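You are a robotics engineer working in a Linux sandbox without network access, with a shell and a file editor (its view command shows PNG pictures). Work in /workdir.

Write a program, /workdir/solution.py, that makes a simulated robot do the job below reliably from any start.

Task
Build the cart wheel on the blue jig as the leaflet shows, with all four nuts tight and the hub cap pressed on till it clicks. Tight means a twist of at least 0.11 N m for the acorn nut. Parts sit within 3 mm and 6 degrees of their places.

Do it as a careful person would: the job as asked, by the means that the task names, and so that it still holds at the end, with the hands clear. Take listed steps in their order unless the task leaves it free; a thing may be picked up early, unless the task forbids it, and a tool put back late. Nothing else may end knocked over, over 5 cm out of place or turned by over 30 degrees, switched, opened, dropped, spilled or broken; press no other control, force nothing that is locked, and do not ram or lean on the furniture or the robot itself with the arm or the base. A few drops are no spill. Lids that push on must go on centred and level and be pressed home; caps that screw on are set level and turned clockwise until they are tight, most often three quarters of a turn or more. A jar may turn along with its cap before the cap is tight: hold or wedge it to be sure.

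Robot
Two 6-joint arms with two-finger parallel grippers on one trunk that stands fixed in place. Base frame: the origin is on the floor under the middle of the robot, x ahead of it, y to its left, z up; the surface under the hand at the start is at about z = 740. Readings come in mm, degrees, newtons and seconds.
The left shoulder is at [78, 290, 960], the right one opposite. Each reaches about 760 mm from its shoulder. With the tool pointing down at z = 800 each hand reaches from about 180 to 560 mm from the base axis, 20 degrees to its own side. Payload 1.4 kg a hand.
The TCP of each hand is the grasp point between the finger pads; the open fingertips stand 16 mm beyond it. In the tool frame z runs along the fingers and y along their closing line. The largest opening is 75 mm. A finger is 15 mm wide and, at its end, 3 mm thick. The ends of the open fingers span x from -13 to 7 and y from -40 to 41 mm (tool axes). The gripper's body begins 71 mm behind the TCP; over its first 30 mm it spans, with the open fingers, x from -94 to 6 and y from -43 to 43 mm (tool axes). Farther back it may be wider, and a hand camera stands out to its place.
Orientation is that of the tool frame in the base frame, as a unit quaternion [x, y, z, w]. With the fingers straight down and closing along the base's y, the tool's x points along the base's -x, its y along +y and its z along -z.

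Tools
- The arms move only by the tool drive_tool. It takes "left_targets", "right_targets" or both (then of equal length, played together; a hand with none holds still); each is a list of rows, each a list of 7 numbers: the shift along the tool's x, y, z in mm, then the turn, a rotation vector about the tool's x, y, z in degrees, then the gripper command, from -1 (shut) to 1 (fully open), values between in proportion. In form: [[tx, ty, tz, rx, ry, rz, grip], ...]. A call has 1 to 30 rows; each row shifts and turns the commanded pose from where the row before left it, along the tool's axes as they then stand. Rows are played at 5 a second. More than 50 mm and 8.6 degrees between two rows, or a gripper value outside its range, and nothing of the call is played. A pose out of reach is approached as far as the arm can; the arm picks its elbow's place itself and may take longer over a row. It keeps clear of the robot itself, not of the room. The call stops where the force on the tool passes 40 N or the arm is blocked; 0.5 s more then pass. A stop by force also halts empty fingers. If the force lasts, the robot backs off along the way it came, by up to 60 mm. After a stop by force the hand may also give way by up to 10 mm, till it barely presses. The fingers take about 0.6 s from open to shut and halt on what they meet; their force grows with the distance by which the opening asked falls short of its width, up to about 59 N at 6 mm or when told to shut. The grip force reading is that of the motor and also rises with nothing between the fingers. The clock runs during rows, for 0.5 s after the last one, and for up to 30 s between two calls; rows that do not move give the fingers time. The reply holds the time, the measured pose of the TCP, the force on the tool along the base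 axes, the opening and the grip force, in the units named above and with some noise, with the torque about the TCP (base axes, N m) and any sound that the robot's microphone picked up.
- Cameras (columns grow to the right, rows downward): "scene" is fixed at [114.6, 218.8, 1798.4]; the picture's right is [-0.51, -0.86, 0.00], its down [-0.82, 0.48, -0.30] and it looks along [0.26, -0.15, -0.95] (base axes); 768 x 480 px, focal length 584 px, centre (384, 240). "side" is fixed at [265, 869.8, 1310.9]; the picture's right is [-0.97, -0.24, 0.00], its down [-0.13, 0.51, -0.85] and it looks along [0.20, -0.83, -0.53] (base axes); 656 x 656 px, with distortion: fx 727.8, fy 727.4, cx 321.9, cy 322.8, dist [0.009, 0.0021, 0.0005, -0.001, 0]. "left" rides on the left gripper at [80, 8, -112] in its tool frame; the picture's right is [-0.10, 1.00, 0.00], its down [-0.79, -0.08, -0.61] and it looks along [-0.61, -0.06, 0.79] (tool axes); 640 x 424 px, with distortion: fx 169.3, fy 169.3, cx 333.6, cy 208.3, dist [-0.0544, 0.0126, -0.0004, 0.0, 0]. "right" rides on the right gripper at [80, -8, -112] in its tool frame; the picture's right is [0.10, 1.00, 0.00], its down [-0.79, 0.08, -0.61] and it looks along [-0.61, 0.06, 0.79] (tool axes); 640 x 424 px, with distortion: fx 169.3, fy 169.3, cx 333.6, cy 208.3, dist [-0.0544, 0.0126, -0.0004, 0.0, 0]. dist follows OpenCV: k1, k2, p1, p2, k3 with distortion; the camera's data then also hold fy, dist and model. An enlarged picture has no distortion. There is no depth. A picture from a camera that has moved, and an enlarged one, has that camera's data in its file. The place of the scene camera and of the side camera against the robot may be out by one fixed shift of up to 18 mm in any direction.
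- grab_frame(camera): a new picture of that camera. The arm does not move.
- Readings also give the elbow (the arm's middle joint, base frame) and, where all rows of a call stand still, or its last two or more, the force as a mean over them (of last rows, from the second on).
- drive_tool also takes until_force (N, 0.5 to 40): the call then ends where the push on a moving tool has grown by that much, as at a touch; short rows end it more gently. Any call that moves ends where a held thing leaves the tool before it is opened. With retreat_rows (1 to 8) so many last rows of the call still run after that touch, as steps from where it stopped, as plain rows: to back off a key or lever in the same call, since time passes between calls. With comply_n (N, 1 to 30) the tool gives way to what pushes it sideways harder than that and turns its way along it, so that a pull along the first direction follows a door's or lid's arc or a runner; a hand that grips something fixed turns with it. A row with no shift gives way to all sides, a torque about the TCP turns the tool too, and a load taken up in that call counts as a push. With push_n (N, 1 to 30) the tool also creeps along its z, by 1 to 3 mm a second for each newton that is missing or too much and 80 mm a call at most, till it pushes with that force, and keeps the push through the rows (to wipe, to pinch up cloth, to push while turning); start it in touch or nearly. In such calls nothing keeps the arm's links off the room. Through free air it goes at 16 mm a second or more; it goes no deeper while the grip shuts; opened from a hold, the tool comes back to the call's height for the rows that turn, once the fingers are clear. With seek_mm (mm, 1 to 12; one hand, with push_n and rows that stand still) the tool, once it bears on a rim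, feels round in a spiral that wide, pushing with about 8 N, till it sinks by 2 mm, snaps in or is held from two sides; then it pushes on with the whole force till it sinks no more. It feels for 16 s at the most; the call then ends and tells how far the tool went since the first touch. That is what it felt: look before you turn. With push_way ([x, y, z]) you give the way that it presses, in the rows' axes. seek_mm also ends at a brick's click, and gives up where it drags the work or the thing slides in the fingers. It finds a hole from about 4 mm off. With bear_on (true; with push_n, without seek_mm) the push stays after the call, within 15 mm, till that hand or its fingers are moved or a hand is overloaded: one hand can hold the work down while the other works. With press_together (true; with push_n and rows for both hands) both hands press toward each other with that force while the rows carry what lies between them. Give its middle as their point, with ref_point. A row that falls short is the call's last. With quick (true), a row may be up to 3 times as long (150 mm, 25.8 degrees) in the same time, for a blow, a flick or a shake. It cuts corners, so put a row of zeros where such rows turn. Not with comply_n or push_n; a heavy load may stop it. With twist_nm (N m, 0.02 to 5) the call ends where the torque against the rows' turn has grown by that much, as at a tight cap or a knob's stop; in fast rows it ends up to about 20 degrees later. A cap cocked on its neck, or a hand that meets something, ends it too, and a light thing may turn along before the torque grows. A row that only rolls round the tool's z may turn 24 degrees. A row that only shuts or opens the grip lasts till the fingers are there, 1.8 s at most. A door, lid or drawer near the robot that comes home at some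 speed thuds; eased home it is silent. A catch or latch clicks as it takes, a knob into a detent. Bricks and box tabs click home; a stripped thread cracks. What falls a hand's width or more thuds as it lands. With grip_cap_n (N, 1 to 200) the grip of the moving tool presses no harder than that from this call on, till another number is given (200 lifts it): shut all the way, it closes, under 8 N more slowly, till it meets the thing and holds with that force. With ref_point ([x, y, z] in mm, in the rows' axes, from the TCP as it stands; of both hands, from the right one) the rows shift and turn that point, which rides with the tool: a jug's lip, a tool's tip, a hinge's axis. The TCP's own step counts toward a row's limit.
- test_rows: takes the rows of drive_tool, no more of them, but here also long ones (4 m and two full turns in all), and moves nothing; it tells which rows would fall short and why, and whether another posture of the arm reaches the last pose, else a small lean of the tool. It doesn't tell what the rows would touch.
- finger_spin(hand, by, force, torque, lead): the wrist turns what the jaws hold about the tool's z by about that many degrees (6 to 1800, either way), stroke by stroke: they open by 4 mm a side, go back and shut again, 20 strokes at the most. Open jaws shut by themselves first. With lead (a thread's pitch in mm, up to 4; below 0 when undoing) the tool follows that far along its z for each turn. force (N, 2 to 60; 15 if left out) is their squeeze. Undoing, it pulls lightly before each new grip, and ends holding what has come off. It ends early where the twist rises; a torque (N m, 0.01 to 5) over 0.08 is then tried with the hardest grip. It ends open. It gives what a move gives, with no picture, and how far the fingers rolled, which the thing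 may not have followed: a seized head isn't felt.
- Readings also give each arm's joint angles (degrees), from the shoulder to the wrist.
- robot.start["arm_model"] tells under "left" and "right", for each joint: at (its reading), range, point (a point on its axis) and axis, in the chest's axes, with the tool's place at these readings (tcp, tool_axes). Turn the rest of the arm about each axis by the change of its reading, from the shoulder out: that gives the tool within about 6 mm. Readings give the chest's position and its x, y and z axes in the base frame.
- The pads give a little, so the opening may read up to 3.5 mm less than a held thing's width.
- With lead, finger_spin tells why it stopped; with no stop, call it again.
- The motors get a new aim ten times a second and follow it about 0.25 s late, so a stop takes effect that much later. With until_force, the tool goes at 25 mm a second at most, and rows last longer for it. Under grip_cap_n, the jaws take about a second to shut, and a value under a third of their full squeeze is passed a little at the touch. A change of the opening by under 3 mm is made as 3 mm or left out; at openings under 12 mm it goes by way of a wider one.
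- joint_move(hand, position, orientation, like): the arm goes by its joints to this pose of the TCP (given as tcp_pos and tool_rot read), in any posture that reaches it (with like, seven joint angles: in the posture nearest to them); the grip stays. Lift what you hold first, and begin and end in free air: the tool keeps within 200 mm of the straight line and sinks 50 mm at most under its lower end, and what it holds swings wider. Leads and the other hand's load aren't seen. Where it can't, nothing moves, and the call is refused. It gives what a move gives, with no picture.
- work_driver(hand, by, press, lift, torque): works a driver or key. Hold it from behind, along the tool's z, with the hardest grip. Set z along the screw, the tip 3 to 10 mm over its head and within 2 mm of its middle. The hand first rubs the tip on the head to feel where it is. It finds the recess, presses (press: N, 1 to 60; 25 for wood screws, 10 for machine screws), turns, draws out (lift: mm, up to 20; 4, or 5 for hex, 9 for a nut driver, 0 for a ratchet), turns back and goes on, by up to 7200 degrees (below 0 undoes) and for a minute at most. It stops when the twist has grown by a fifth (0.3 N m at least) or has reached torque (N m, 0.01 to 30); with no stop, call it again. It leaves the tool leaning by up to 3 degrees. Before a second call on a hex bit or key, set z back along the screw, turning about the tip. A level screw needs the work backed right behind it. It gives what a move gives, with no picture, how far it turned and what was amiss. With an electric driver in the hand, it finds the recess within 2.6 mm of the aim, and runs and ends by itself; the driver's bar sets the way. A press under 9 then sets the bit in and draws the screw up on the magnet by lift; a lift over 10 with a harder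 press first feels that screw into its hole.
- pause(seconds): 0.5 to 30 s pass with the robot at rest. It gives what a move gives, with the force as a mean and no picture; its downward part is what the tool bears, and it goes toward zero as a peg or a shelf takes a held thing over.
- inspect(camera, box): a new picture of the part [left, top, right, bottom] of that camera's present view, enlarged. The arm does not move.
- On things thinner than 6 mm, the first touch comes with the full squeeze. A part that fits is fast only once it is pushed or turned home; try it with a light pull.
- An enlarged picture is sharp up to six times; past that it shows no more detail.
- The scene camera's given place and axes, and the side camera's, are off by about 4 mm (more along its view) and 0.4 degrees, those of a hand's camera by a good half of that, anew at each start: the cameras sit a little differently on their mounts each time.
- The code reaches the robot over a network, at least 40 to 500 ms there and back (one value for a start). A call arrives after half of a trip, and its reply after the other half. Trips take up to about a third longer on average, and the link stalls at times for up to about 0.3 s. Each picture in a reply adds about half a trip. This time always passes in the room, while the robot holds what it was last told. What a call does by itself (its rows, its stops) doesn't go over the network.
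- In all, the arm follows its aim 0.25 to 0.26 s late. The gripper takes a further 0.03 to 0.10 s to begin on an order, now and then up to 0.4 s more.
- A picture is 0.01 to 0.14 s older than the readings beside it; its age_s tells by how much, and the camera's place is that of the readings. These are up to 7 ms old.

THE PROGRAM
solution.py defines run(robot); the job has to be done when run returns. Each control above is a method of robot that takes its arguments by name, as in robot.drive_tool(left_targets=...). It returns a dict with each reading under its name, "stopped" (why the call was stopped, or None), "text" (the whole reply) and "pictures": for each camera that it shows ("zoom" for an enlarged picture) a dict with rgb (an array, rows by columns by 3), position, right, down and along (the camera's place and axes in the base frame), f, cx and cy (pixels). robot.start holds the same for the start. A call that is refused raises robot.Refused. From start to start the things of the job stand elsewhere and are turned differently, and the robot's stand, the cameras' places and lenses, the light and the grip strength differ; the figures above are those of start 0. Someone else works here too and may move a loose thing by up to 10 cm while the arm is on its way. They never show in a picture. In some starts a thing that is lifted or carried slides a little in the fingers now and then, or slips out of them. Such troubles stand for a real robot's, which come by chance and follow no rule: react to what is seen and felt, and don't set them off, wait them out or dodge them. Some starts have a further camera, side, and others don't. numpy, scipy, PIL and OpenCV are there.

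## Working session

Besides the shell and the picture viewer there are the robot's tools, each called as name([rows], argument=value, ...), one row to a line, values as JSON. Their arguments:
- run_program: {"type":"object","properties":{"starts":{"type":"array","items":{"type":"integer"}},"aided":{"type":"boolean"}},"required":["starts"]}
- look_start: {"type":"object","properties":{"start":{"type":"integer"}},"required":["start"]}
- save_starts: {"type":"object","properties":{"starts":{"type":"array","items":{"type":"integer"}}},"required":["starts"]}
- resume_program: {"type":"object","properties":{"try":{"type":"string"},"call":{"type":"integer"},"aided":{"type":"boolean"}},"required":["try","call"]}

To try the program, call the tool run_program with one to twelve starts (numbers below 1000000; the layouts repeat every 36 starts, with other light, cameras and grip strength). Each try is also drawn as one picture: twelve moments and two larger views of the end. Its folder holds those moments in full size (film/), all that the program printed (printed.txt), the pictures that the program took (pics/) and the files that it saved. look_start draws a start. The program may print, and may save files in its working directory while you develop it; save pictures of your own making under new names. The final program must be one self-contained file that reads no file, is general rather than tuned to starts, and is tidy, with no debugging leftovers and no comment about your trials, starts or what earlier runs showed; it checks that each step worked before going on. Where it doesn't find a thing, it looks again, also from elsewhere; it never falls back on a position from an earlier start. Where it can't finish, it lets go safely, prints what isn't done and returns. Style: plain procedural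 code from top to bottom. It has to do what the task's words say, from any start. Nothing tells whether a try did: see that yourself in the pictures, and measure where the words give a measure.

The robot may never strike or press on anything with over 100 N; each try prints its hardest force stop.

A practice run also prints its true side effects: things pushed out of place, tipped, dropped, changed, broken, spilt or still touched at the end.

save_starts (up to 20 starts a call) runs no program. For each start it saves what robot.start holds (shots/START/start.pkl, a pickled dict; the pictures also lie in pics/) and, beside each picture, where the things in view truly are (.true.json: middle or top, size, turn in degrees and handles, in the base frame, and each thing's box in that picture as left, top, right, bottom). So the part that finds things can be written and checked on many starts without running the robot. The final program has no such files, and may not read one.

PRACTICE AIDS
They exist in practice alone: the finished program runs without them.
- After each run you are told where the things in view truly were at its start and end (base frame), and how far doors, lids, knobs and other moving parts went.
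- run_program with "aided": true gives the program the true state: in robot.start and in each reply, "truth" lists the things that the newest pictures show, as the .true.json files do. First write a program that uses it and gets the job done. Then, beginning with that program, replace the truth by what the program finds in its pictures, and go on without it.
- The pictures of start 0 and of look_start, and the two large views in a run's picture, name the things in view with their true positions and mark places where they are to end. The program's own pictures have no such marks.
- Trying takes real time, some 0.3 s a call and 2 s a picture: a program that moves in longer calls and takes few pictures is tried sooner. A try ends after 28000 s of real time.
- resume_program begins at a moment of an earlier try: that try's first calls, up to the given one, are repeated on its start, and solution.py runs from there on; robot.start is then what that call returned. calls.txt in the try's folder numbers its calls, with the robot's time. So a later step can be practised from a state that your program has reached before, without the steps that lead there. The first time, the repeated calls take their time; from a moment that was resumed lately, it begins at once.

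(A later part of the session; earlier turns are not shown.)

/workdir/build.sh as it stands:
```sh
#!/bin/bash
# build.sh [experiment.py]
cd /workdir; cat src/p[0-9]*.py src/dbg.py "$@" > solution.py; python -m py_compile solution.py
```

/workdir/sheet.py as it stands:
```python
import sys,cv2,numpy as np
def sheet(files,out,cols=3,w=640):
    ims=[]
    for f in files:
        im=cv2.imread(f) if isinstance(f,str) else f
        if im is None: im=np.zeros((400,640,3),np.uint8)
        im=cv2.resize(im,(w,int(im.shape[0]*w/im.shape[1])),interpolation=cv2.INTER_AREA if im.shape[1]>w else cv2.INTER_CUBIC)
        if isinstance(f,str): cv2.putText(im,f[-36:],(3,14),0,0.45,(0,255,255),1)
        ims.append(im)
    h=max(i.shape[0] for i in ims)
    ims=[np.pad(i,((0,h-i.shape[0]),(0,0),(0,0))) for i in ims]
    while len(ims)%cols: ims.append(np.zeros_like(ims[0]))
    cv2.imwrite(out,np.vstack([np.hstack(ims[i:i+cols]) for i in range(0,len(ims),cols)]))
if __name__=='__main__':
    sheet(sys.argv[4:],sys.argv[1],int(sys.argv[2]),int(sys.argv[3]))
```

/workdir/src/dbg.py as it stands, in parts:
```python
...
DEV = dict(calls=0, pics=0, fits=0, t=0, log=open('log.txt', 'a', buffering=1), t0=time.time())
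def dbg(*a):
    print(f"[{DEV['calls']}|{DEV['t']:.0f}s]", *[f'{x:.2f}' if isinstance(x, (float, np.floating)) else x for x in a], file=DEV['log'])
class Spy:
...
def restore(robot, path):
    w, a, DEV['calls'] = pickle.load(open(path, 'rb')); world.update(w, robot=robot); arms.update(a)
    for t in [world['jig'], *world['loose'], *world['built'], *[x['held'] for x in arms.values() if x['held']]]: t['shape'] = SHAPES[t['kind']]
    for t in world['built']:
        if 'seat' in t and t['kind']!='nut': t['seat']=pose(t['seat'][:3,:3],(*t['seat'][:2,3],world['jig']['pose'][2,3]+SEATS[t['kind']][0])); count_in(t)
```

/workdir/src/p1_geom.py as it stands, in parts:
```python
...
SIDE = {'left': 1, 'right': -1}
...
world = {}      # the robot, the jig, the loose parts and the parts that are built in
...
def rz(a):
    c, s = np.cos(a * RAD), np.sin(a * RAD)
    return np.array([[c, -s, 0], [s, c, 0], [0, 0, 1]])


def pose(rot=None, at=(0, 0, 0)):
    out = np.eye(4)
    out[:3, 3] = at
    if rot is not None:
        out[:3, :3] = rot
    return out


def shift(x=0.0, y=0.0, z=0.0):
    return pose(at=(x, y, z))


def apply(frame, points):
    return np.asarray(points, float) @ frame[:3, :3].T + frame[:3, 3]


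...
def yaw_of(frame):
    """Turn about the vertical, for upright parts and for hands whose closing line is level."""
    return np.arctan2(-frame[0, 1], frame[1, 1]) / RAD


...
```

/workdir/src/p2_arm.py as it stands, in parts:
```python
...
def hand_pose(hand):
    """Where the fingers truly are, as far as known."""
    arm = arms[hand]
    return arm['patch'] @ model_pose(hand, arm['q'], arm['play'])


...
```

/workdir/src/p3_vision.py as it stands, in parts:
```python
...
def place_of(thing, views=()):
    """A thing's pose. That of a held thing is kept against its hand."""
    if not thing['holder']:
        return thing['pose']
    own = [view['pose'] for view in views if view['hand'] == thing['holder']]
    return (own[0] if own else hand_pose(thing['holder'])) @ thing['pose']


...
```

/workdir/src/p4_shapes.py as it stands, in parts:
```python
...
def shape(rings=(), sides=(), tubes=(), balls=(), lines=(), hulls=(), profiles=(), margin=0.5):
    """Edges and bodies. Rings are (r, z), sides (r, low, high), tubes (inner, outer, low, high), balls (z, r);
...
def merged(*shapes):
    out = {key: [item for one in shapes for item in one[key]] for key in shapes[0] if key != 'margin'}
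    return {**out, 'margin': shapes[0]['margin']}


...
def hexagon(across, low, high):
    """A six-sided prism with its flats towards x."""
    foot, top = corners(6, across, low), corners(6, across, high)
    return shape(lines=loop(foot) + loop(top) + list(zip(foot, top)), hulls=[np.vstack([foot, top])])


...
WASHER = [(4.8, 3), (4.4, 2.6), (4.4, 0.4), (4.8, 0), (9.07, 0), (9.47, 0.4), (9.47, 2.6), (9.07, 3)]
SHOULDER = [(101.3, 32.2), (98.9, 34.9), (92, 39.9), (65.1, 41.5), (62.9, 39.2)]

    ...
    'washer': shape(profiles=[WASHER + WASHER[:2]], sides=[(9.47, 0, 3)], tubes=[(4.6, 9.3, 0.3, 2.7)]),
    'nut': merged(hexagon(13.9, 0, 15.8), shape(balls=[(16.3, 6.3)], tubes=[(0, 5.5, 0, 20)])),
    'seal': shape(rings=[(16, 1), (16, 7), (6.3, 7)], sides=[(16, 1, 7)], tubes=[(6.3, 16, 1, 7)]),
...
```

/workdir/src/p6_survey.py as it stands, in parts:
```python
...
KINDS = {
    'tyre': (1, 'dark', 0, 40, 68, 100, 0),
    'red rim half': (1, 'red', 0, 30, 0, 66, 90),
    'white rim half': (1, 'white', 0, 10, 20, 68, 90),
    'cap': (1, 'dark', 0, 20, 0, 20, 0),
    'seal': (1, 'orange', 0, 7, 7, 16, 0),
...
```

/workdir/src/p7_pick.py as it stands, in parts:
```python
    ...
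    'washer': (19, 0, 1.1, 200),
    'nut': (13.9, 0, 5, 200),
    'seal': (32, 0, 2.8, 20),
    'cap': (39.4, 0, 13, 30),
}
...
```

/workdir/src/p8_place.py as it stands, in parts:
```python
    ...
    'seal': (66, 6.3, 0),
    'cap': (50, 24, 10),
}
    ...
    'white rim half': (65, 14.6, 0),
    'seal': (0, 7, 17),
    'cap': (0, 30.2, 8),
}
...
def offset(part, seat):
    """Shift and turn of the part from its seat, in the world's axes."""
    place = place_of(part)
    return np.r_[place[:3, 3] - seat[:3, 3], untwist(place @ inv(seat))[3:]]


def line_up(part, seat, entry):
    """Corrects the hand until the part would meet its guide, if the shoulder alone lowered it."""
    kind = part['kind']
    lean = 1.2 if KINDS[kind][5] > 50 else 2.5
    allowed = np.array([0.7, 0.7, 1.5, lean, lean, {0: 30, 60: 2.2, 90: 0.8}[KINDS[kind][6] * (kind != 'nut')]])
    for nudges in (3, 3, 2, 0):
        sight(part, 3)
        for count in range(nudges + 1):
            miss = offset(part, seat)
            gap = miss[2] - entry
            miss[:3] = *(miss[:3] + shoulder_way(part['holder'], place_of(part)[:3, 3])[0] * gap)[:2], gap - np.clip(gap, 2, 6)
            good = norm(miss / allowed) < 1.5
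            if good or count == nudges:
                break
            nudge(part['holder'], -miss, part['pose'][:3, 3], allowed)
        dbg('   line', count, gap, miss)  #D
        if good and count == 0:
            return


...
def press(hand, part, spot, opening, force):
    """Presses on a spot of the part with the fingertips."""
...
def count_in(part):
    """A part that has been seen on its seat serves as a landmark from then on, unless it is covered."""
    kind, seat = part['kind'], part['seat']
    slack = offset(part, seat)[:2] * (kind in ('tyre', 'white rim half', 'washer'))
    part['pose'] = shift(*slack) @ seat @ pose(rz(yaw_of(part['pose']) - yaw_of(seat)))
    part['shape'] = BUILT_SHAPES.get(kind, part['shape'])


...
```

```bash
cd /workdir && python - <<'E'
import re
p='src/p4_shapes.py'; s=open(p).read()
a=s.index("    'nut': merged("); b=s.index("}\nBUILT_SHAPES")
s=s[:a]+"""    'nut': merged(hexagon(14.15, 0, 16), shape(balls=[(16.2, 6.5)], tubes=[(0, 5.5, 0, 20)])),
    'seal': shape(profiles=[SEAL], rings=[(16.06, 6.9)], sides=[(16.06, 1, 6.8)], tubes=[(6.5, 15.9, 0.8, 7)]),
    'cap': shape(profiles=[CAP], sides=[(20.3, 1, 26.7)], tubes=[(0, 20, 0.4, 27.7), (0, 19.3, 1, 30.6)]),
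"""+s[b:]
s=s.replace("SHOULDER = [","""SEAL = [(10, 0), (15.1, 0), (16.06, 1), (16.06, 6.8), (15.1, 7.8), (7.2, 7.8), (6.37, 6.9), (6.37, 0)]
CAP = [(10, 0), (19.9, 0), (20.3, 0.4), (20.3, 27.7), (19.5, 30.7), (5, 30.7)]
SHOULDER = [""")
open(p,'w').write(s)
p='src/p7_pick.py'; s=open(p).read()
s=s.replace("'cap': (39.4, 0, 13, 30)","'cap': (40.6, 0, 13, 30)").replace("'nut': (13.9, 0, 5, 200)","'nut': (14.1, 0, 5, 200)")
open(p,'w').write(s)
p='src/p8_place.py'; s=open(p).read()
s=s.replace("""    allowed = np.array([0.7, 0.7, 1.5, lean, lean, {0: 30, 60: 2.2, 90: 0.8}[KINDS[kind][6] * (kind != 'nut')]])
""","""    keyed = KINDS[kind][6] > 0 and kind != 'nut'
    allowed = np.array([0.7, 0.7, 1.5, lean, lean, 4 if not keyed else 2.2 if kind == 'bolt' else 0.8])
""").replace("""            miss = offset(part, seat)
            gap = miss[2] - entry
""","""            miss = offset(part, seat if keyed else seat @ pose(rz(yaw_of(place_of(part)) - yaw_of(seat))))
            gap = miss[2] - entry
""").replace("'cap': (50, 24, 10)","'cap': (47.5, 26.5, 12.5)").replace("'cap': (0, 30.2, 8)","'cap': (0, 30.7, 8)").replace("'seal': (0, 7, 17)","'seal': (0, 7.8, 17)")
open(p,'w').write(s)
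E
cat > dev/e_cap.py <<'E'
def run(robot):
    restore(Spy(robot),'/workdir/runs/036_start8/state_cap.pkl')
    cap=world['built'][-1]; cap['pose']=shift(z=2)@cap['seat']
    hand=min(SIDE,key=lambda h:norm(hand_pose(h)[:2,3]-cap['pose'][:2,3]))
    for force in (15,25,32):
        press(hand,cap,apply(cap['pose'],(0,0,30.7)),8,force)
        dbg({k:v for k,v in DEV['reply'].items() if k not in('pictures','text')}.keys())
E
./build.sh dev/e_cap.py; grep -n "cap" runs/036_start8/log.txt | tail -5; ls runs/036_start8
```

```text
61:[823|1073s] sight 65 [('whi', 0.97, 283), ('cap', 0.49, 169)] [ 0.02 -0.02  0.35 -0.04 -0.8  -0.01] [-0.07  0.1   0.04] [-0.35 -0.39 -0.18]
64:[826|1076s] sight 68 [('whi', 0.98, 292), ('cap', 0.5, 169)] [-0.22  0.03 -0.01  0.2   0.7   0.  ] [-0.26  0.19  0.17] [-0.07 -0.17  0.03]
65:[830|1081s] sight 70 [('whi', 0.98, 275), ('cap', 0.47, 183)] [-1.39 -0.91 -0.24 -0.58  0.68  0.  ] [-0.04  0.   -0.04] [-0.88  0.35 -0.53]
66:[830|1081s] RESTS cap [-0.38 -1.62 -0.24 -0.89  0.09  0.  ] 0.47
67:[830|1081s] CHECKPOINT cap real 294 cpu 14
calls.txt
film
film.png
log.txt
pics
printed.txt
solution.py
state_cap.pkl
state_seal.pkl
views.pkl
```

resume_program(try="036_start8", call=830)

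```text
start 8: the program ran to its end; ended at 1148 s after 44 calls; force stops 0; side effects: none; picture: runs/037_start8/film.png
truly, at the start (base frame, mm): 
truly, at the end (base frame, mm): red rim half middle [510.0, 25.0, 778.0], turned -90.0 degrees; white rim half middle [509.0, 25.0, 793.0], turned -92.0 degrees; ribbed cart tire middle [510.0, 25.0, 776.0], turned -88.0 degrees; flanged bearing middle [510.0, 25.0, 801.0], turned -38.0 degrees; orange dust seal middle [509.0, 25.0, 811.0], turned 11.0 degrees; rim bolt middle [538.0, 53.0, 788.0], turned -30.0 degrees; yellow zinc washer middle [481.0, 54.0, 789.0], turned -134.0 degrees; rim bolt middle [481.0, 54.0, 788.0], turned -89.0 degrees; yellow zinc washer middle [481.0, -2.0, 789.0], turned 171.0 degrees; rim bolt middle [538.0, -3.0, 788.0], turned -90.0 degrees; yellow zinc washer middle [538.0, 53.0, 789.0], turned -116.0 degrees; rim bolt middle [481.0, -3.0, 788.0], turned -90.0 degrees; yellow zinc washer middle [537.0, -3.0, 789.0], turned -100.0 degrees; acorn nut middle [411.0, -379.0, 751.0], turned 7.0 degrees; acorn nut middle [567.0, -431.0, 751.0], turned 38.0 degrees; acorn nut middle [445.0, -372.0, 751.0], turned 30.0 degrees
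```

```bash
cd /workdir && ./lg; cat runs/037_start8/printed.txt | tail -20
```

```text
[833|1083s] sight 2 [('tyr', 0.97, 108), ('whi', 0.95, 292), ('cap', 0.93, 129)] [-0.42 -0.61 -0.1 -0.08 -0.21 0.] [-0.18 -0.09 0.11] [1.91 0.41 0.41]
[841|1095s] press 3.75 [0.26 0.63 0.97 -0.02 0.27 0.07] [-2.4 -0.9 10.2]
[842|1097s] >> heard: snap
[842|1097s] press 7.50 [-1.39 0.57 -1.36 -0.1 0.5 0.16] [-2.6 -3. 11.4]
[843|1100s] press 11.25 [-1.97 0.87 -2.05 -0.05 0.67 0.21] [0.7 -0.1 14.7]
[844|1102s] press 15.00 [-3.8 0.55 -3.84 -0.16 1.07 0.3] [-1.1 -0.6 20.2]
[848|1106s] sight 4 [('tyr', 0.94, 108), ('whi', 0.97, 288), ('cap', 1.0, 126)] [0.13 0.15 -1.22 0.14 0.3 -0.] [-0.02 0.2 -0.05] [0.15 -1.32 1.46]
[848|1106s] PRESSED cap [0.11 -0.53 0.68 -0.02 0.11 -0.] 1.00
[848|1106s] dict_keys(['stopped', 'time', 'left_tcp_pos', 'left_tool_rot', 'left_wrist_force', 'left_moment', 'left_grip_width', 'left_grasp_force', 'left_joint angles', 'left_elbow', 'right_tcp_pos', 'right_tool_rot', 'right_wrist_force', 'right_moment', 'rig
[851|1109s] sight 6 [('tyr', 0.97, 105), ('whi', 0.95, 285), ('cap', 0.97, 134)] [0.01 0.02 -0.01 0.02 -0.16 0.] [-0.29 0.05 0.16] [-1.54 0.46 -2.21]
[854|1115s] press 6.25 [-0.67 0.5 1.7 -0.28 0.16 0.86] [1. 0. 14.5]
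[855|1118s] press 12.50 [-2.06 0.06 -0.73 -0.22 0.26 1.] [-1.1 -1.3 18.]
[856|1120s] press 18.75 [-4.49 -0.08 -2.31 -0.24 1.02 0.96] [-3.5 -4.2 22.2]
[857|1122s] press 25.00 [-9.05 -0.89 -11.51 -0.37 2.45 1.03] [0. -2. 26.6]
[861|1126s] sight 8 [('whi', 0.96, 293), ('cap', 0.98, 127)] [-0.01 -0.01 0.01 -0.01 0.11 -0.] [-0.04 0.04 0.02] [1.41 -1.14 2.47]
[861|1126s] PRESSED cap [0.11 -0.51 0.68 0.02 0.08 -0.] 0.98
[861|1126s] dict_keys(['stopped', 'time', 'left_tcp_pos', 'left_tool_rot', 'left_wrist_force', 'left_moment', 'left_grip_width', 'left_grasp_force', 'left_joint angles', 'left_elbow', 'right_tcp_pos', 'right_tool_rot', 'right_wrist_force', 'right_moment', 'rig
[864|1130s] sight 10 [('tyr', 0.97, 105), ('whi', 0.95, 284), ('cap', 0.99, 134)] [0.03 -0.06 -0. -0.08 -0.23 0.] [0.04 -0.06 0.01] [-1.37 1.43 -2.69]
[867|1136s] press 8.00 [-1.83 -0.1 1.18 -0.35 0.35 1.97] [0.7 -0.3 16.5]
[868|1138s] press 16.00 [-4.69 -1.14 -2.99 -0.49 0.99 2.06] [-0.5 -1. 21.7]
[869|1141s] press 24.00 [-9.41 -1.17 -10.83 -0.3 2.33 1.95] [-1.6 -2.6 25.6]
[870|1144s] press 32.00 [-10.87 -0.21 -13.75 0.04 2.9 1.95] [0.1 -1.4 34.9]
[874|1148s] sight 12 [('tyr', 0.97, 102), ('whi', 0.97, 296), ('cap', 1.0, 128)] [0.01 0.08 0. 0.13 0.17 -0.] [0.05 0.01 -0.11] [1.57 -1.96 2.32]
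[874|1148s] PRESSED cap [0.12 -0.47 0.68 0.09 0.07 -0.] 1.00
[874|1148s] dict_keys(['stopped', 'time', 'left_tcp_pos', 'left_tool_rot', 'left_wrist_force', 'left_moment', 'left_grip_width', 'left_grasp_force', 'left_joint angles', 'left_elbow', 'right_tcp_pos', 'right_tool_rot', 'right_wrist_force', 'right_moment', 'rig
```

View /workdir/runs/037_start8/film.png

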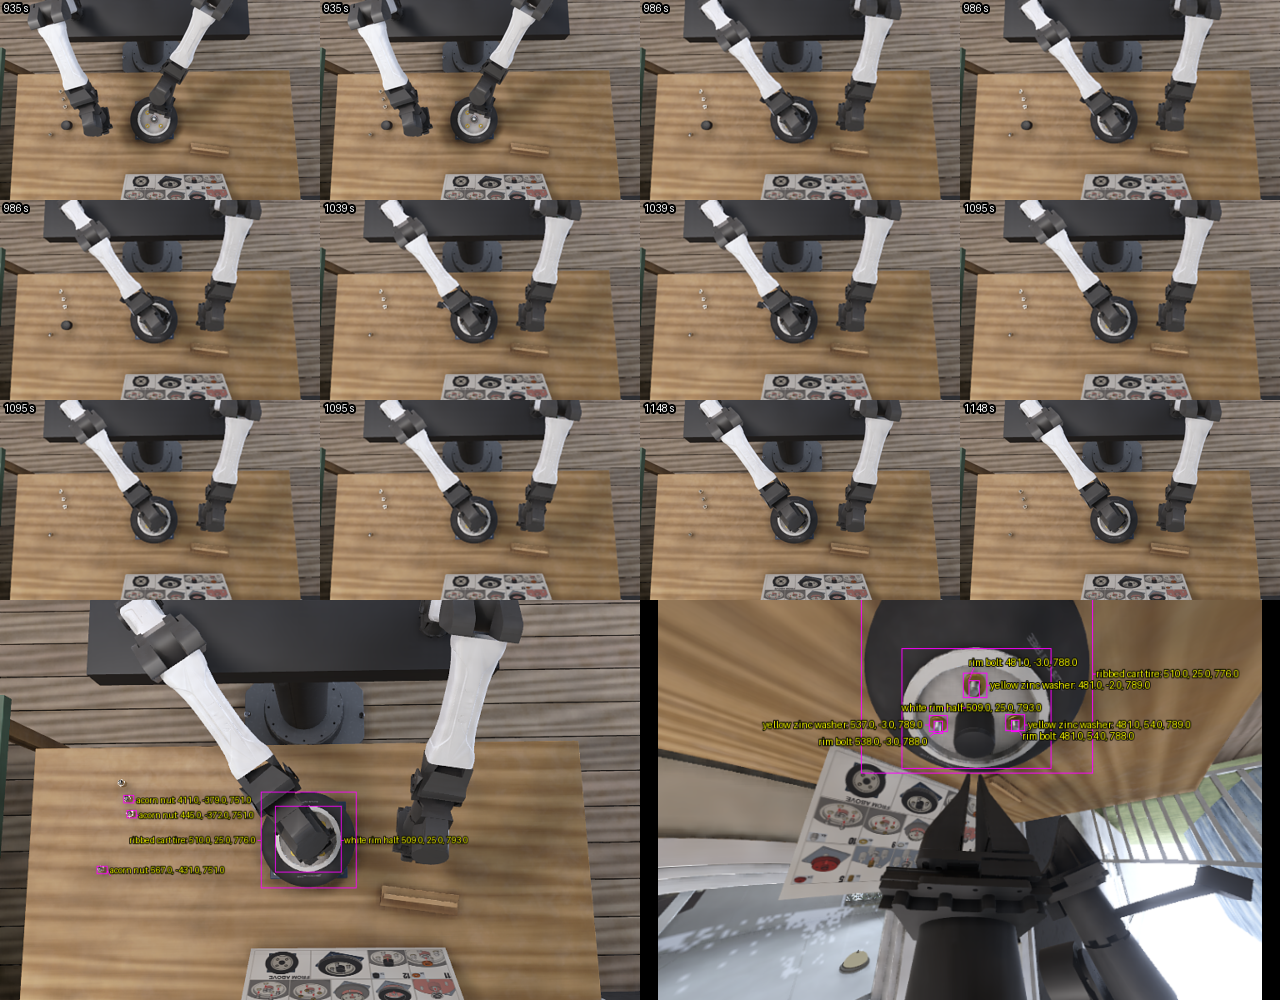

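```bash
cd /workdir && ls runs | tr '\n' ' '; echo; for r in runs/013_*; do echo $r; grep -a "identify\|missing" $r/log.txt | sed 's/  */ /g' | cut -c1-200; done | head -150
```

```text
001_start0 003_start1 004_start1 005_start1 006_start13 006_start15 006_start6 007_start1 007_start13 007_start15 007_start3 008_start13 008_start15 008_start3 009_start13 009_start3 010_start3 011_start13 011_start3 011_start8 012_start12 012_start3 012_start8 013_start0 013_start2 013_start8 014_start0 015_start0 016_start0 017_start8 018_start8 019_start8 020_start8 021_start8 022_start8 023_start8 024_start8 025_start8 026_start8 027_start8 028_start8 029_start8 030_start8 031_start8 032_start8 033_start8 034_start8 035_start8 036_start8 037_start8 
runs/013_start0
[49|75s] identify [445.69 270.45 780. ] [('tyre', 0.61, 224)]
[50|75s] identify [485.69 466.45 750. ] [('lower bearing', 0.58, 65), ('upper bearing', 0.93, 97), ('nut', 0.4, 35), ('bolt', 0.39, 42)]
[51|75s] identify [353.69 422.45 750. ] [('lower bearing', 0.65, 72), ('upper bearing', 0.43, 105), ('nut', 0.29, 39), ('bolt', 0.46, 42)]
[52|75s] identify [613.69 294.45 756. ] [('spacer', 0.41, 57), ('washer', 0.9, 39)]
[53|75s] identify [611.69 210.45 756. ] [('spacer', 0.36, 58), ('washer', 0.9, 41)]
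[54|75s] identify [609.69 168.45 756. ] [('spacer', 0.43, 58), ('washer', 0.93, 40)]
[55|75s] identify [613.69 252.45 756. ] [('spacer', 0.4, 58), ('washer', 0.82, 40)]
[56|75s] identify [311.69 62.45 758. ] [('lower bearing', 0.13, 75), ('upper bearing', 0.09, 109), ('nut', 0.33, 40), ('bolt', 0.74, 42)]
[57|75s] identify [395.69 34.45 758. ] [('lower bearing', 0.21, 67), ('upper bearing', 0.16, 105), ('nut', 0.31, 41), ('bolt', 0.74, 42)]
[58|75s] identify [273.69 136.45 758. ] [('lower bearing', 0.13, 50), ('upper bearing', 0.11, 82), ('nut', 0.23, 59), ('bolt', 0.18, 44)]
[59|75s] identify [273.69 206.45 758. ] [('lower bearing', 0.14, 52), ('upper bearing', 0.13, 66), ('nut', 0.17, 48), ('bolt', 0.31, 56)]
[60|75s] identify [573.69 162.45 758. ] [('lower bearing', 0.17, 69), ('upper bearing', 0.13, 105), ('nut', 0.14, 40), ('bolt', 0.1, 42)]
[61|75s] identify [275.69 238.45 758. ] [('lower bearing', 0.11, 43), ('upper bearing', 0.07, 65), ('nut', 0.03, 42), ('bolt', 0.07, 44)]
[62|75s] identify [277.69 258.45 758. ] [('lower bearing', 0.11, 36), ('upper bearing', 0.05, 51), ('nut', 0.05, 39), ('bolt', 0.15, 36)]
[63|75s] identify [267.69 68.45 758. ] [('lower bearing', 0.05, 63), ('upper bearing', 0.04, 101), ('nut', 0.09, 39), ('bolt', 0.08, 44)]
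[66|82s] identify [ 391.53 -201.93 770. ] [('red rim half', 0.93, 212)]
[67|82s] identify [ 641.53 -213.93 750. ] [('white rim half', 0.93, 309)]
[68|82s] identify [ 583.53 -381.93 760. ] [('cap', 0.8, 35)]
[69|82s] identify [ 331.53 -363.93 747. ] [('seal', 0.99, 73)]
[70|82s] identify [317.53 -63.93 758. ] [('lower bearing', 0.16, 72), ('upper bearing', 0.14, 103), ('nut', 0.36, 41), ('bolt', 0.78, 42)]
[71|82s] identify [ 279.53 -197.93 758. ] [('lower bearing', 0.13, 76), ('upper bearing', 0.09, 74), ('nut', 0.24, 59), ('bolt', 0.28, 48)]
[72|82s] identify [ 279.53 -141.93 758. ] [('lower bearing', 0.12, 78), ('upper bearing', 0.09, 107), ('nut', 0.23, 54), ('bolt', 0.39, 44)]
[73|82s] identify [433.53 -89.93 758. ] [('lower bearing', 0.13, 75), ('upper bearing', 0.17, 109), ('nut', 0.47, 39), ('bolt', 0.86, 41)]
[74|82s] identify [ 403.53 -401.93 758. ] [('lower bearing', 0.14, 73), ('upper bearing', 0.18, 105), ('nut', 0.75, 39), ('bolt', 0.45, 42)]
[75|82s] identify [ 405.53 -313.93 758. ] [('lower bearing', 0.14, 83), ('upper bearing', 0.18, 110), ('nut', 0.6, 59), ('bolt', 0.49, 44)]
[78|89s] identify [573.49 475.99 756. ] [('spacer', 0.98, 58), ('washer', 0.27, 41)]
[79|89s] identify [267.49 261.99 758. ] [('lower bearing', 0.12, 64), ('upper bearing', 0.1, 88), ('nut', 0.18, 40), ('bolt', 0.21, 44)]
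[80|89s] identify [271.49 343.99 758. ] [('lower bearing', 0.12, 50), ('upper bearing', 0.08, 66), ('nut', 0.18, 56), ('bolt', 0.15, 44)]
[81|89s] identify [271.49 371.99 758. ] [('lower bearing', 0.08, 58), ('upper bearing', 0.07, 68), ('nut', 0.12, 46), ('bolt', 0.06, 39)]
[82|89s] identify [273.49 399.99 758. ] [('lower bearing', 0.03, 50), ('upper bearing', 0.04, 56), ('nut', 0.07, 44), ('bolt', 0.07, 30)]
[83|89s] identify [409.49 653.99 758. ] [('lower bearing', 0.11, 66), ('upper bearing', 0.12, 99), ('nut', 0.21, 41), ('bolt', 0.26, 41)]
[84|89s] identify [523.49 649.99 758. ] [('lower bearing', 0.14, 62), ('upper bearing', 0.11, 94), ('nut', 0.12, 35), ('bolt', 0.1, 42)]
[85|89s] identify [373.49 655.99 758. ] [('lower bearing', 0.12, 67), ('upper bearing', 0.09, 99), ('nut', 0.21, 41), ('bolt', 0.18, 41)]
[86|89s] identify [475.49 655.99 758. ] [('lower bearing', 0.16, 65), ('upper bearing', 0.14, 97), ('nut', 0.19, 35), ('bolt', 0.23, 42)]
[87|89s] identify [461.49 657.99 758. ] [('lower bearing', 0.13, 64), ('upper bearing', 0.12, 97), ('nut', 0.24, 38), ('bolt', 0.22, 41)]
[90|95s] identify [ 276.34 -329.97 758. ] [('lower bearing', 0.21, 65), ('upper bearing', 0.1, 91), ('nut', 0.21, 54), ('bolt', 0.29, 45)]
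[91|95s] identify [ 510.34 -593.97 758. ] [('lower bearing', 0.16, 67), ('upper bearing', 0.16, 100), ('nut', 0.24, 41), ('bolt', 0.17, 42)]
[92|95s] identify [ 274.34 -261.97 758. ] [('lower bearing', 0.19, 74), ('upper bearing', 0.12, 106), ('nut', 0.19, 39), ('bolt', 0.23, 43)]
[93|95s] identify [ 292.34 -597.97 758. ] [('lower bearing', 0.03, 68), ('upper bearing', 0.08, 98), ('nut', 0.4, 25), ('bolt', 0.16, 42)]
[94|95s] identify [ 452.34 -369.97 758. ] [('lower bearing', 0.15, 81), ('upper bearing', 0.15, 114), ('nut', 0.49, 61), ('bolt', 0.47, 44)]
[95|95s] identify [ 508.34 -299.97 758. ] [('lower bearing', 0.17, 73), ('upper bearing', 0.19, 106), ('nut', 0.67, 40), ('bolt', 0.51, 45)]
[96|95s] identify [ 286.34 -551.97 758. ] [('lower bearing', 0.11, 37), ('upper bearing', 0.08, 46), ('nut', 0.2, 28), ('bolt', 0.34, 27)]
[99|101s] identify [314.91 -42.09 758. ] [('lower bearing', 0.09, 76), ('upper bearing', 0.1, 100), ('nut', 0.33, 59), ('bolt', 0.8, 44)]
[100|101s] identify [430.91 -72.09 758. ] [('lower bearing', 0.13, 70), ('upper bearing', 0.11, 104), ('nut', 0.27, 37), ('bolt', 0.74, 42)]
[101|101s] identify [ 272.91 -152.09 758. ] [('lower bearing', 0.05, 42), ('upper bearing', 0.04, 65), ('nut', 0.24, 42), ('bolt', 0.14, 41)]
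[102|101s] identify [458.91 119.91 758. ] [('lower bearing', 0.08, 61), ('upper bearing', 0.06, 108), ('nut', 0.21, 42), ('bolt', 0.19, 30)]
[103|101s] identify [490.91 119.91 758. ] [('lower bearing', 0.09, 57), ('upper bearing', 0.06, 104), ('nut', 0.22, 34), ('bolt', 0.21, 28)]
[104|101s] identify [574.91 191.91 758. ] [('lower bearing', 0.13, 66), ('upper bearing', 0.16, 100), ('nut', 0.04, 39), ('bolt', 0.17, 42)]
[105|101s] identify [524.91 119.91 758. ] [('lower bearing', 0.1, 56), ('upper bearing', 0.08, 102), ('nut', 0.32, 28), ('bolt', 0.24, 29)]
[106|101s] identify [278.91 -64.09 758. ] [('lower bearing', 0.06, 38), ('upper bearing', 0.04, 71), ('nut', 0.11, 36), ('bolt', 0.14, 29)]
[107|101s] identify [ 276.91 -118.09 758. ] [('lower bearing', 0.07, 37), ('upper bearing', 0.04, 58), ('nut', 0.16, 39), ('bolt', 0.09, 43)]
[111|113s] identify [452.54 147.08 758. ] [('lower bearing', 0.09, 69), ('upper bearing', 0.05, 81), ('nut', 0.09, 41), ('bolt', 0.12, 42)]
[112|113s] identify [494.54 159.08 758. ] [('lower bearing', 0.07, 50), ('upper bearing', 0.13, 98), ('nut', 0.12, 32), ('bolt', 0.21, 45)]
[113|113s] identify [282.54 -16.92 758. ] [('lower bearing', 0.11, 35), ('upper bearing', 0.15, 39), ('nut', 0.44, 28), ('bolt', 0.38, 26)]
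[114|113s] identify [276.54 65.08 758. ] [('lower bearing', 0.08, 38), ('upper bearing', 0.04, 47), ('nut', 0.15, 40), ('bolt', 0.07, 44)]
[115|113s] identify [274.54 123.08 758. ] [('lower bearing', 0.07, 40), ('upper bearing', 0.01, 77), ('nut', 0.2, 39), ('bolt', 0.11, 41)]
[116|113s] identify [278.54 27.08 758. ] [('lower bearing', 0.07, 40), ('upper bearing', 0.06, 35), ('nut', 0.18, 42), ('bolt', 0.09, 29)]
[117|113s] identify [270.54 157.08 758. ] [('lower bearing', 0.1, 44), ('upper bearing', 0.04, 87), ('nut', 0.17, 39), ('bolt', 0.08, 42)]
[120|118s] identify [520.4 144.16 758. ] [('lower bearing', 0.08, 59), ('upper bearing', 0.06, 97), ('nut', 0.09, 39), ('bolt', 0.08, 42)]
[121|118s] identify [656.4 324.16 758. ] [('lower bearing', 0.21, 74), ('upper bearing', 0.2, 111), ('nut', 0.45, 42), ('bolt', 0.35, 44)]
[122|118s] identify [504.4 144.16 758. ] [('lower bearing', 0.09, 63), ('upper bearing', 0.13, 99), ('nut', 0.03, 30), ('bolt', 0.07, 35)]
[123|118s] identify [466.4 146.16 758. ] [('lower bearing', 0.16, 51), ('upper bearing', 0.12, 80), ('nut', 0.12, 31), ('bolt', 0.16, 26)]
[126|124s] identify [ 560.67 -587.52 758. ] [('lower bearing', 0.11, 69), ('upper bearing', 0.1, 106), ('nut', 0.14, 39), ('bolt', 0.2, 45)]
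[127|124s] identify [ 584.67 -587.52 758. ] [('lower bearing', 0.12, 66), ('upper bearing', 0.1, 101), ('nut', 0.18, 39), ('bolt', 0.15, 41)]
[128|124s] identify [ 546.67 -587.52 758. ] [('lower bearing', 0.12, 69), ('upper bearing', 0.08, 105), ('nut', 0.15, 41), ('bolt', 0.12, 42)]
[129|124s] identify [ 626.67 -589.52 758. ] [('lower bearing', 0.17, 65), ('upper bearing', 0.12, 97), ('nut', 0.24, 35), ('bolt', 0.15, 42)]
[130|124s] identify [ 576.67 -265.52 758. ] [('lower bearing', 0.09, 53), ('upper bearing', 0.1, 73), ('nut', 0.09, 38), ('bolt', 0.14, 43)]
[133|129s] identify [656.08 312.75 758. ] [('lower bearing', 0.14, 69), ('upper bearing', 0.17, 106), ('nut', 0.22, 40), ('bolt', 0.33, 41)]
[134|129s] identify [500.08 126.75 758. ] [('lower bearing', 0.12, 75), ('upper bearing', 0.12, 119), ('nut', 0.15, 53), ('bolt', 0.24, 51)]
[135|129s] identify [468.08 126.75 758. ] [('lower bearing', 0.09, 78), ('upper bearing', 0.1, 108), ('nut', 0.22, 54), ('bolt', 0.19, 52)]
[136|129s] identify [524.08 126.75 758. ] [('lower bearing', 0.11, 72), ('upper bearing', 0.06, 122), ('nut', 0.24, 52), ('bolt', 0.19, 51)]
[139|133s] identify [656.09 -93.81 758. ] [('lower bearing', 0.22, 72), ('upper bearing', 0.15, 110), ('nut', 0.37, 39), ('bolt', 0.34, 41)]
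[142|137s] identify [156.25 168.77 758. ] [('lower bearing', 0.06, 71), ('upper bearing', 0.08, 104), ('nut', 0.35, 34), ('bolt', 0.16, 42)]
[143|137s] identify [196.25 176.77 758. ] [('lower bearing', 0.12, 76), ('upper bearing', 0.11, 104), ('nut', 0.21, 39), ('bolt', 0.12, 46)]
[144|137s] identify [234.25 212.77 758. ] [('lower bearing', 0.2, 77), ('upper bearing', 0.14, 107), ('nut', 0.36, 45), ('bolt', 0.34, 44)]
[145|137s] identify [418.25 132.77 758. ] [('lower bearing', 0.17, 66), ('upper bearing', 0.15, 100), ('nut', 0.17, 40), ('bolt', 0.19, 42)]
[146|137s] identify [402.25 118.77 758. ] [('lower bearing', 0.13, 66), ('upper bearing', 0.15, 99), ('nut', 0.18, 37), ('bolt', 0.22, 43)]
[147|137s] identify [260.25 548.77 758. ] [('lower bearing', 0.07, 69), ('upper bearing', 0.04, 101), ('nut', 0.25, 39), ('bolt', 0.27, 45)]
[148|137s] identify [450.25 132.77 758. ] [('lower bearing', 0.1, 58), ('upper bearing', 0.08, 86), ('nut', 0.11, 39), ('bolt', 0.12, 42)]
[151|143s] identify [ 197.64 -299.55 758. ] [('lower bearing', 0.13, 89), ('upper bearing', 0.13, 101), ('nut', 0.25, 54), ('bolt', 0.25, 46)]
[152|143s] identify [ 261.64 -527.55 758. ] [('lower bearing', 0.04, 68), ('upper bearing', 0.04, 99), ('nut', 0.12, 40), ('bolt', 0.14, 42)]
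[153|143s] identify [ 235.64 -263.55 758. ] [('lower bearing', 0.14, 89), ('upper bearing', 0.16, 99), ('nut', 0.25, 45), ('bolt', 0.3, 45)]
[154|143s] identify [ 259.64 -505.55 758. ] [('lower bearing', 0.17, 72), ('upper bearing', 0.09, 103), ('nut', 0.4, 42), ('bolt', 0.25, 46)]
[155|143s] identify [ 453.64 -373.55 758. ] [('lower bearing', 0.13, 74), ('upper bearing', 0.15, 110), ('nut', 0.71, 41), ('bolt', 0.55, 43)]
[155|143s] missing []
runs/013_start2
[49|91s] identify [434.87 266.71 780. ] [('tyre', 0.63, 220)]
[50|91s] identify [368.87 452.71 750. ] [('lower bearing', 0.53, 69), ('upper bearing', 0.9, 100), ('nut', 0.37, 39), ('bolt', 0.27, 46)]
[51|91s] identify [280.87 192.71 750. ] [('lower bearing', 0.14, 91), ('upper bearing', 0.16, 97), ('nut', 0.24, 59), ('bolt', 0.41, 47)]
[52|91s] identify [274.87 140.71 750. ] [('lower bearing', 0.12, 79), ('upper bearing', 0.12, 101), ('nut', 0.18, 44), ('bolt', 0.25, 46)]
[53|91s] identify [610.87 190.71 756. ] [('spacer', 0.42, 57), ('washer', 0.92, 39)]
[54|91s] identify [624.87 150.71 756. ] [('spacer', 0.38, 54), ('washer', 0.86, 38)]
[55|91s] identify [622.87 116.71 759. ] [('spacer', 0.43, 37), ('washer', 0.38, 32)]
[56|91s] identify [328.87 102.71 758. ] [('lower bearing', 0.17, 76), ('upper bearing', 0.12, 107), ('nut', 0.2, 43), ('bolt', 0.72, 44)]
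[57|91s] identify [338.87 42.71 758. ] [('lower bearing', 0.12, 71), ('upper bearing', 0.19, 104), ('nut', 0.3, 39), ('bolt', 0.57, 41)]
[58|91s] identify [394.87 124.71 758. ] [('lower bearing', 0.2, 80), ('upper bearing', 0.14, 112), ('nut', 0.4, 57), ('bolt', 0.9, 44)]
[59|91s] identify [414.87 26.71 758. ] [('lower bearing', 0.16, 64), ('upper bearing', 0.19, 102), ('nut', 0.37, 41), ('bolt', 0.88, 42)]
[60|91s] identify [266.87 120.71 758. ] [('lower bearing', 0.08, 62), ('upper bearing', 0.1, 104), ('nut', 0.25, 54), ('bolt', 0.2, 48)]
[61|91s] identify [288.87 338.71 758. ] [('lower bearing', 0.11, 41), ('upper bearing', 0.07, 80), ('nut', 0.14, 58), ('bolt', 0.13, 44)]
[62|91s] identify [292.87 426.71 758. ] [('lower bearing', 0.18, 28), ('upper bearing', 0.1, 57), ('nut', 0.25, 21), ('bolt', 0.14, 42)]
[63|91s] identify [448.87 124.71 758. ] [('lower bearing', 0.19, 76), ('upper bearing', 0.18, 112), ('nut', 0.25, 35), ('bolt', 0.17, 42)]
[66|105s] identify [ 386.03 -221.99 770. ] [('red rim half', 0.94, 209)]
[67|105s] identify [ 574.03 -195.99 750. ] [('white rim half', 0.93, 316)]
[68|105s] identify [ 278.03 -189.99 750. ] [('lower bearing', 0.11, 90), ('upper bearing', 0.12, 102), ('nut', 0.24, 54), ('bolt', 0.23, 47)]
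[69|105s] identify [ 278.03 -145.99 750. ] [('lower bearing', 0.1, 79), ('upper bearing', 0.1, 104), ('nut', 0.29, 45), ('bolt', 0.25, 48)]
[70|105s] identify [ 368.03 -379.99 756. ] [('spacer', 0.29, 60), ('washer', 0.24, 43)]
[71|105s] identify [414.03 -1.99 758. ] [('lower bearing', 0.18, 62), ('upper bearing', 0.18, 95), ('nut', 0.32, 38), ('bolt', 0.37, 41)]
[72|105s] identify [ 294.03 -447.99 758. ] [('lower bearing', 0.24, 42), ('upper bearing', 0.26, 51), ('nut', 0.37, 39), ('bolt', 0.3, 43)]
[73|105s] identify [458.03 -71.99 758. ] [('lower bearing', 0.07, 73), ('upper bearing', 0.08, 110), ('nut', 0.07, 41), ('bolt', 0.12, 42)]
[74|105s] identify [ 300.03 -407.99 758. ] [('lower bearing', 0.11, 59), ('upper bearing', 0.13, 88), ('nut', 0.29, 39), ('bolt', 0.25, 44)]
[75|105s] identify [ 562.03 -311.99 758. ] [('lower bearing', 0.25, 53), ('upper bearing', 0.22, 72), ('nut', 0.77, 28), ('bolt', 0.52, 29)]
[76|105s] identify [ 450.03 -389.99 758. ] [('lower bearing', 0.17, 74), ('upper bearing', 0.16, 109), ('nut', 0.44, 39), ('bolt', 0.41, 48)]
[79|117s] identify [560.51 491.27 747. ] [('seal', 0.23, 51)]
[80|117s] identify [276.51 331.27 750. ] [('lower bearing', 0.15, 78), ('upper bearing', 0.1, 104), ('nut', 0.22, 45), ('bolt', 0.28, 44)]
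[81|117s] identify [270.51 271.27 750. ] [('lower bearing', 0.17, 67), ('upper bearing', 0.1, 98), ('nut', 0.36, 40), ('bolt', 0.18, 42)]
[82|117s] identify [490.51 503.27 750. ] [('lower bearing', 0.69, 78), ('upper bearing', 0.46, 111), ('nut', 0.41, 39), ('bolt', 0.46, 45)]
[83|117s] identify [558.51 485.27 756. ] [('spacer', 0.97, 60), ('washer', 0.63, 41)]
[84|117s] identify [258.51 249.27 758. ] [('lower bearing', 0.11, 54), ('upper bearing', 0.08, 109), ('nut', 0.24, 37), ('bolt', 0.09, 42)]
[87|125s] identify [ 268.6 -288.48 760. ] [('cap', 0.18, 58)]
[88|125s] identify [ 368.6 -388.48 759. ] [('spacer', 0.38, 70), ('washer', 0.24, 50)]
[89|125s] identify [ 276.6 -338.48 758. ] [('lower bearing', 0.17, 83), ('upper bearing', 0.11, 110), ('nut', 0.19, 59), ('bolt', 0.24, 44)]
[90|125s] identify [ 258.6 -248.48 758. ] [('lower bearing', 0.12, 59), ('upper bearing', 0.08, 109), ('nut', 0.17, 40), ('bolt', 0.17, 44)]
[91|125s] identify [ 508.6 -594.48 758. ] [('lower bearing', 0.2, 68), ('upper bearing', 0.18, 102), ('nut', 0.19, 41), ('bolt', 0.18, 42)]
[92|125s] identify [ 524.6 -594.48 758. ] [('lower bearing', 0.17, 66), ('upper bearing', 0.23, 100), ('nut', 0.2, 42), ('bolt', 0.2, 42)]
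[93|125s] identify [ 288.6 -278.48 758. ] [('lower bearing', 0.17, 76), ('upper bearing', 0.13, 108), ('nut', 0.21, 42), ('bolt', 0.28, 44)]
[94|125s] identify [ 462.6 -596.48 758. ] [('lower bearing', 0.18, 70), ('upper bearing', 0.14, 105), ('nut', 0.16, 41), ('bolt', 0.15, 42)]
[95|125s] identify [ 296.6 -534.48 758. ] [('lower bearing', 0.15, 66), ('upper bearing', 0.14, 94), ('nut', 0.35, 55), ('bolt', 0.32, 44)]
[96|125s] identify [ 494.6 -596.48 758. ] [('lower bearing', 0.17, 69), ('upper bearing', 0.12, 105), ('nut', 0.27, 41), ('bolt', 0.21, 42)]
[97|125s] identify [ 378.6 -596.48 758. ] [('lower bearing', 0.16, 73), ('upper bearing', 0.1, 105), ('nut', 0.21, 39), ('bolt', 0.17, 41)]
[100|138s] identify [644.07 70.12 759. ] [('spacer', 0.35, 54), ('washer', 0.89, 38)]
[101|138s] identify [636.07 110.12 759. ] [('spacer', 0.46, 54), ('washer', 0.89, 38)]
[102|138s] identify [512.07 118.12 758. ] [('lower bearing', 0.11, 57), ('upper bearing', 0.06, 109), ('nut', 0.18, 28), ('bolt', 0.21, 29)]
[103|138s] identify [ 296.07 -161.88 758. ] [('lower bearing', 0.09, 65), ('upper bearing', 0.05, 107), ('nut', 0.29, 41), ('bolt', 0.26, 42)]
[104|138s] identify [542.07 118.12 758. ] [('lower bearing', 0.08, 56), ('upper bearing', 0.04, 100), ('nut', 0.3, 30), ('bolt', 0.15, 30)]
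[105|138s] identify [512.07 182.12 758. ] [('lower bearing', 0.04, 48), ('upper bearing', 0.07, 78), ('nut', 0.22, 34), ('bolt', 0.18, 34)]
[106|138s] identify [580.07 116.12 758. ] [('lower bearing', 0.19, 51), ('upper bearing', 0.24, 92), ('nut', 0.33, 27), ('bolt', 0.46, 26)]
[107|138s] identify [484.07 118.12 758. ] [('lower bearing', 0.1, 60), ('upper bearing', 0.07, 111), ('nut', 0.25, 38), ('bolt', 0.23, 30)]
[108|138s] identify [290.07 -65.88 758. ] [('lower bearing', 0.09, 39), ('upper bearing', 0.11, 54), ('nut', 0.19, 53), ('bolt', 0.3, 44)]
[109|138s] identify [438.07 118.12 758. ] [('lower bearing', 0.2, 69), ('upper bearing', 0.14, 111), ('nut', 0.24, 50), ('bolt', 0.33, 27)]
[113|154s] identify [287.84 -22.65 758. ] [('lower bearing', 0.19, 50), ('upper bearing', 0.21, 67), ('nut', 0.27, 53), ('bolt', 0.32, 52)]
[114|154s] identify [287.84 -50.65 758. ] [('lower bearing', 0.13, 51), ('upper bearing', 0.11, 57), ('nut', 0.29, 42), ('bolt', 0.21, 51)]
[115|154s] identify [427.84 143.35 758. ] [('lower bearing', 0.05, 70), ('upper bearing', 0.1, 92), ('nut', 0.05, 42), ('bolt', 0.09, 41)]
[116|154s] identify [467.84 149.35 758. ] [('lower bearing', 0.09, 56), ('upper bearing', 0.07, 82), ('nut', 0.08, 41), ('bolt', 0.15, 41)]
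[117|154s] identify [497.84 167.35 758. ] [('lower bearing', 0.14, 64), ('upper bearing', 0.13, 97), ('nut', 0.35, 26), ('bolt', 0.14, 41)]
[118|154s] identify [335.84 21.35 758. ] [('lower bearing', 0.11, 79), ('upper bearing', 0.13, 95), ('nut', 0.32, 58), ('bolt', 0.82, 43)]
[121|162s] identify [513.95 142.18 758. ] [('lower bearing', 0.07, 60), ('upper bearing', 0.1, 101), ('nut', 0.05, 39), ('bolt', 0.1, 42)]
[122|162s] identify [691.95 310.18 758. ] [('lower bearing', 0.17, 69), ('upper bearing', 0.19, 104), ('nut', 0.32, 38), ('bolt', 0.27, 42)]
[123|162s] identify [477.95 142.18 758. ] [('lower bearing', 0.07, 57), ('upper bearing', 0.09, 85), ('nut', 0.05, 38), ('bolt', 0.13, 30)]
[126|169s] identify [ 700.28 -288.91 760. ] [('cap', 0.94, 76)]
```

```bash
cd /workdir && ls dev; cat dev/off.py; cat /tmp/c.py; cat dev/fits.py; ls runs/013_start2 runs/013_start2/pics | head -30; cat runs/013_start2/printed.txt | head -5
```

```text
basic.py
close.py
dims.py
e10.py
e11.py
e12.py
e13.py
e14.py
e15.py
e16.py
e17.py
e2.py
e3.py
e4.py
e5.py
e6.py
e7.py
e8.py
e9.py
e_cap.py
fits.py
kin.py
m1.py
m10.py
m2.py
m3.py
m4.py
m5.py
m6.py
m7.py
m8.py
m9.py
off.py
plot.py
poses1.pkl
poses13.pkl
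poses15.pkl
poses3.pkl
show.py
steps.py
vis.py
# offline helpers
import sys,glob,pickle,copy,time,os
os.chdir('/workdir');sys.path.insert(0,'/workdir')
for _f in sorted(glob.glob('src/p[0-9]*.py')): exec(compile(open(_f).read(),_f,'exec'))
for _f in glob.glob('v/[ab].png'): os.remove(_f)
np.set_printoptions(precision=2,suppress=True,linewidth=200)
from sheet import sheet
def dbg(*a): print(*[f'{x:.2f}' if isinstance(x,(float,np.floating)) else x for x in a])
def keep(*a,**k): pass
import functools
@functools.lru_cache(None)
def records(run,tag=None):
    run=run if run.startswith('runs') else 'runs/'+run;out=[]
    with open(run+'/views.pkl','rb') as f:
        while True:
            try: r=pickle.load(f)
            except (EOFError,pickle.UnpicklingError): break
            r['run']=run
            if tag in (None,r['tag']): out.append(r)
    return out
def revive(r,pre=False):
    for h in SIDE: arms.setdefault(h,{})['mount']=r['mounts'][h]
    nv=len(r['views']);V,T=(r['pre'][:nv],r['pre'][nv:]) if pre else (r['views'],r['things'])
    fs=sorted(glob.glob(r['run']+'/pics/*_zoom.png'),key=lambda f:int(f.split('/')[-1].split('_')[0]))
    if len(fs)>max(v['n'] for x in records(r['run']) for v in x['views']) and not os.path.exists(r['run']+'/state_cal.pkl'): fs=fs[1:]
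    V=[dict({'mount':r['mounts'][v['hand']],**copy.deepcopy(v)},rgb=cv2.imread(fs[v['n']-1])[...,::-1].copy(),slopes={}) for v in V]
    T=[dict(copy.deepcopy(t),shape=(BUILT_SHAPES if t['kind'] in BUILT_SHAPES and 'seat' in t and abs(t['pose'][2,3]-t['seat'][2,3])<.3 else SHAPES)[t['kind']] if t['kind'] in SHAPES else finger_shape(V[0]['width'])) for t in T]
    return V,T
def draw(v,things=(),views=None,screens=(),k=1,crop=None,gamma=1,text=''):
    im=(255*(v['rgb'][...,::-1]/255.)**gamma).astype('u1');im=cv2.resize(im,None,fx=k,fy=k,interpolation=cv2.INTER_CUBIC);views=views or [v];box=None
    for t in things:
        sc=[*things,*screens]+([fingers_of(u) for u in views] if t['kind']!='fingers' else [])
        p,s,n=visible_edges(v,t,views,sc)
        if not len(p): continue
        d,w=nearest_edges(v,s,n,2)
        for u,g in zip(s,(abs(d)<1.3)&(w>.5)): cv2.circle(im,tuple(int(x) for x in (u+.5)*k*8-4),8,(0,255,0) if g else (255,0,255),-1,cv2.LINE_AA,3)
        if t is crop: box=s
    if box is not None:
        lo,hi=box.min(0)*k,box.max(0)*k;m=(lo+hi)/2;r=int((hi-lo).max()*.7+10);im=cv2.getRectSubPix(im,(2*r,2*r),(float(m[0]),float(m[1])))
        im=cv2.resize(im,(400,400),interpolation=cv2.INTER_AREA if r>200 else cv2.INTER_CUBIC)
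    cv2.putText(im,f"{v['call']} {text}",(3,16),0,.55,(0,255,255),1);return im
exec(open('dev/off.py').read());exec(open('dev/dims.py').read())
def cases_of(run,kind,step=1,two=True):
    out=[];seen=set()
    for r in records(run,'fit')[::-1]:
        if r['things'][0]['kind']==kind and r['n']==1 and (len(r['views'])==2)==two and r['call'] not in seen:
            seen.add(r['call']);V,T=revive(r);out.append((V,T[0],[3,3,3,3,3,3 if kind=='nut' else 0],T[1:]))
    return out[::step]
if __name__=='__main__':
  ims=[]
  cap=lambda P: shape(profiles=[[(10,0),(P['R']-P['c0'],0),(P['R'],P['c0']),(P['R2'],P['h1']),(P['Rt'],P['h']),(5,P['h'])]],rings=[(P['Rt'],P['h'])],sides=[(P['R'],1,P['h1']-1)],tubes=[(0,P['R']-.3,.4,P['h1']),(0,P['Rt']-.2,1,P['h']-.1)])
  C=cases_of('036_start8','cap',2);P=dict(R=20.5,R2=20.5,c0=.4,h1=27,Rt=19,h=30)
  P=fitdims(cap,P,{'*':1.5,'c0':0},C,reaches=(20,14,14,10,6,4,3,2,2))
  for c in C[:2]: ims+=[draw(v,[c[1]],c[0],c[3],k=2,crop=c[1],gamma=.6)[::-1,::-1].copy() for v in c[0]]
  print(untwist(inv(C[0][1]['seat'])@C[0][1]['pose']))
  seal=lambda P: shape(profiles=[[(10,0),(P['R']-P['c'],0),(P['R'],P['c']),(P['R'],P['h']-P['c']),(P['R']-P['c'],P['h']),(P['r']+P['d'],P['h']),(P['r'],P['h']-P['d']),(P['r'],0)]],rings=[(P['Rt'],P['ht'])],sides=[(P['R'],1,P['h']-1)],tubes=[(P['r']+.4,P['R']-.3,.4,P['h']-.5)])
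  C=cases_of('036_start8','seal',1);P=dict(R=16,c=.5,h=8,r=6.3,d=.5,Rt=15.8,ht=7.7)
  P=fitdims(seal,P,{'*':.7},C,reaches=(8,6,4,3,2,2))
  for c in C[:4:3]: ims+=[draw(v,[c[1]],c[0],c[3],k=2,crop=c[1])[::-1,::-1].copy() for v in c[0]]
  print(untwist(inv(C[0][1]['seat'])@C[0][1]['pose']))
  for r in records('035_start8','fit')[:5]:
      V,T=revive(r);ims.append(draw(V[0],T[:1],V,T[1:],k=2,crop=T[0])[::-1,::-1].copy())
  sheet(ims[:12],'v/a.png',4,400)
# fits.py run id id ... : draws the views of those fits (negative = from the end)
exec(open('dev/off.py').read())
R=records(sys.argv[1],'fit');ims=[];k=float(os.environ.get('K',1))
for a in sys.argv[2:]:
    pre=a.endswith('p');i=int(a.rstrip('p'));r=R[i] if i<0 else [r for r in R if r['id']==i][0]
    V,T=revive(r,pre)
    for v in V: ims.append(draw(v,[] if os.environ.get('RAW') else T[:r['n']],V,T[r['n']:],k=k,gamma=float(os.environ.get('G',1)))[::-1,::-1].copy());cv2.putText(ims[-1],f"{r['id']} {v['hand']}",(3,16),0,.55,(0,255,255),1)
sheet(ims,'v/a.png',int(os.environ.get('C',2)),int(os.environ.get('W',640)))
runs/013_start2:
calls.txt
film
film.png
log.txt
pics
printed.txt
solution.py
state_cal.pkl
state_hover.pkl
state_survey.pkl
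state_took.pkl
views.pkl

runs/013_start2/pics:
000_left.json
000_left.png
000_right.json
000_right.png
000_scene.json
000_scene.png
000_side.json
000_side.png
004_zoom.json
004_zoom.png
008_zoom.json
008_zoom.png
010_zoom.json
010_zoom.png
013_zoom.json
```

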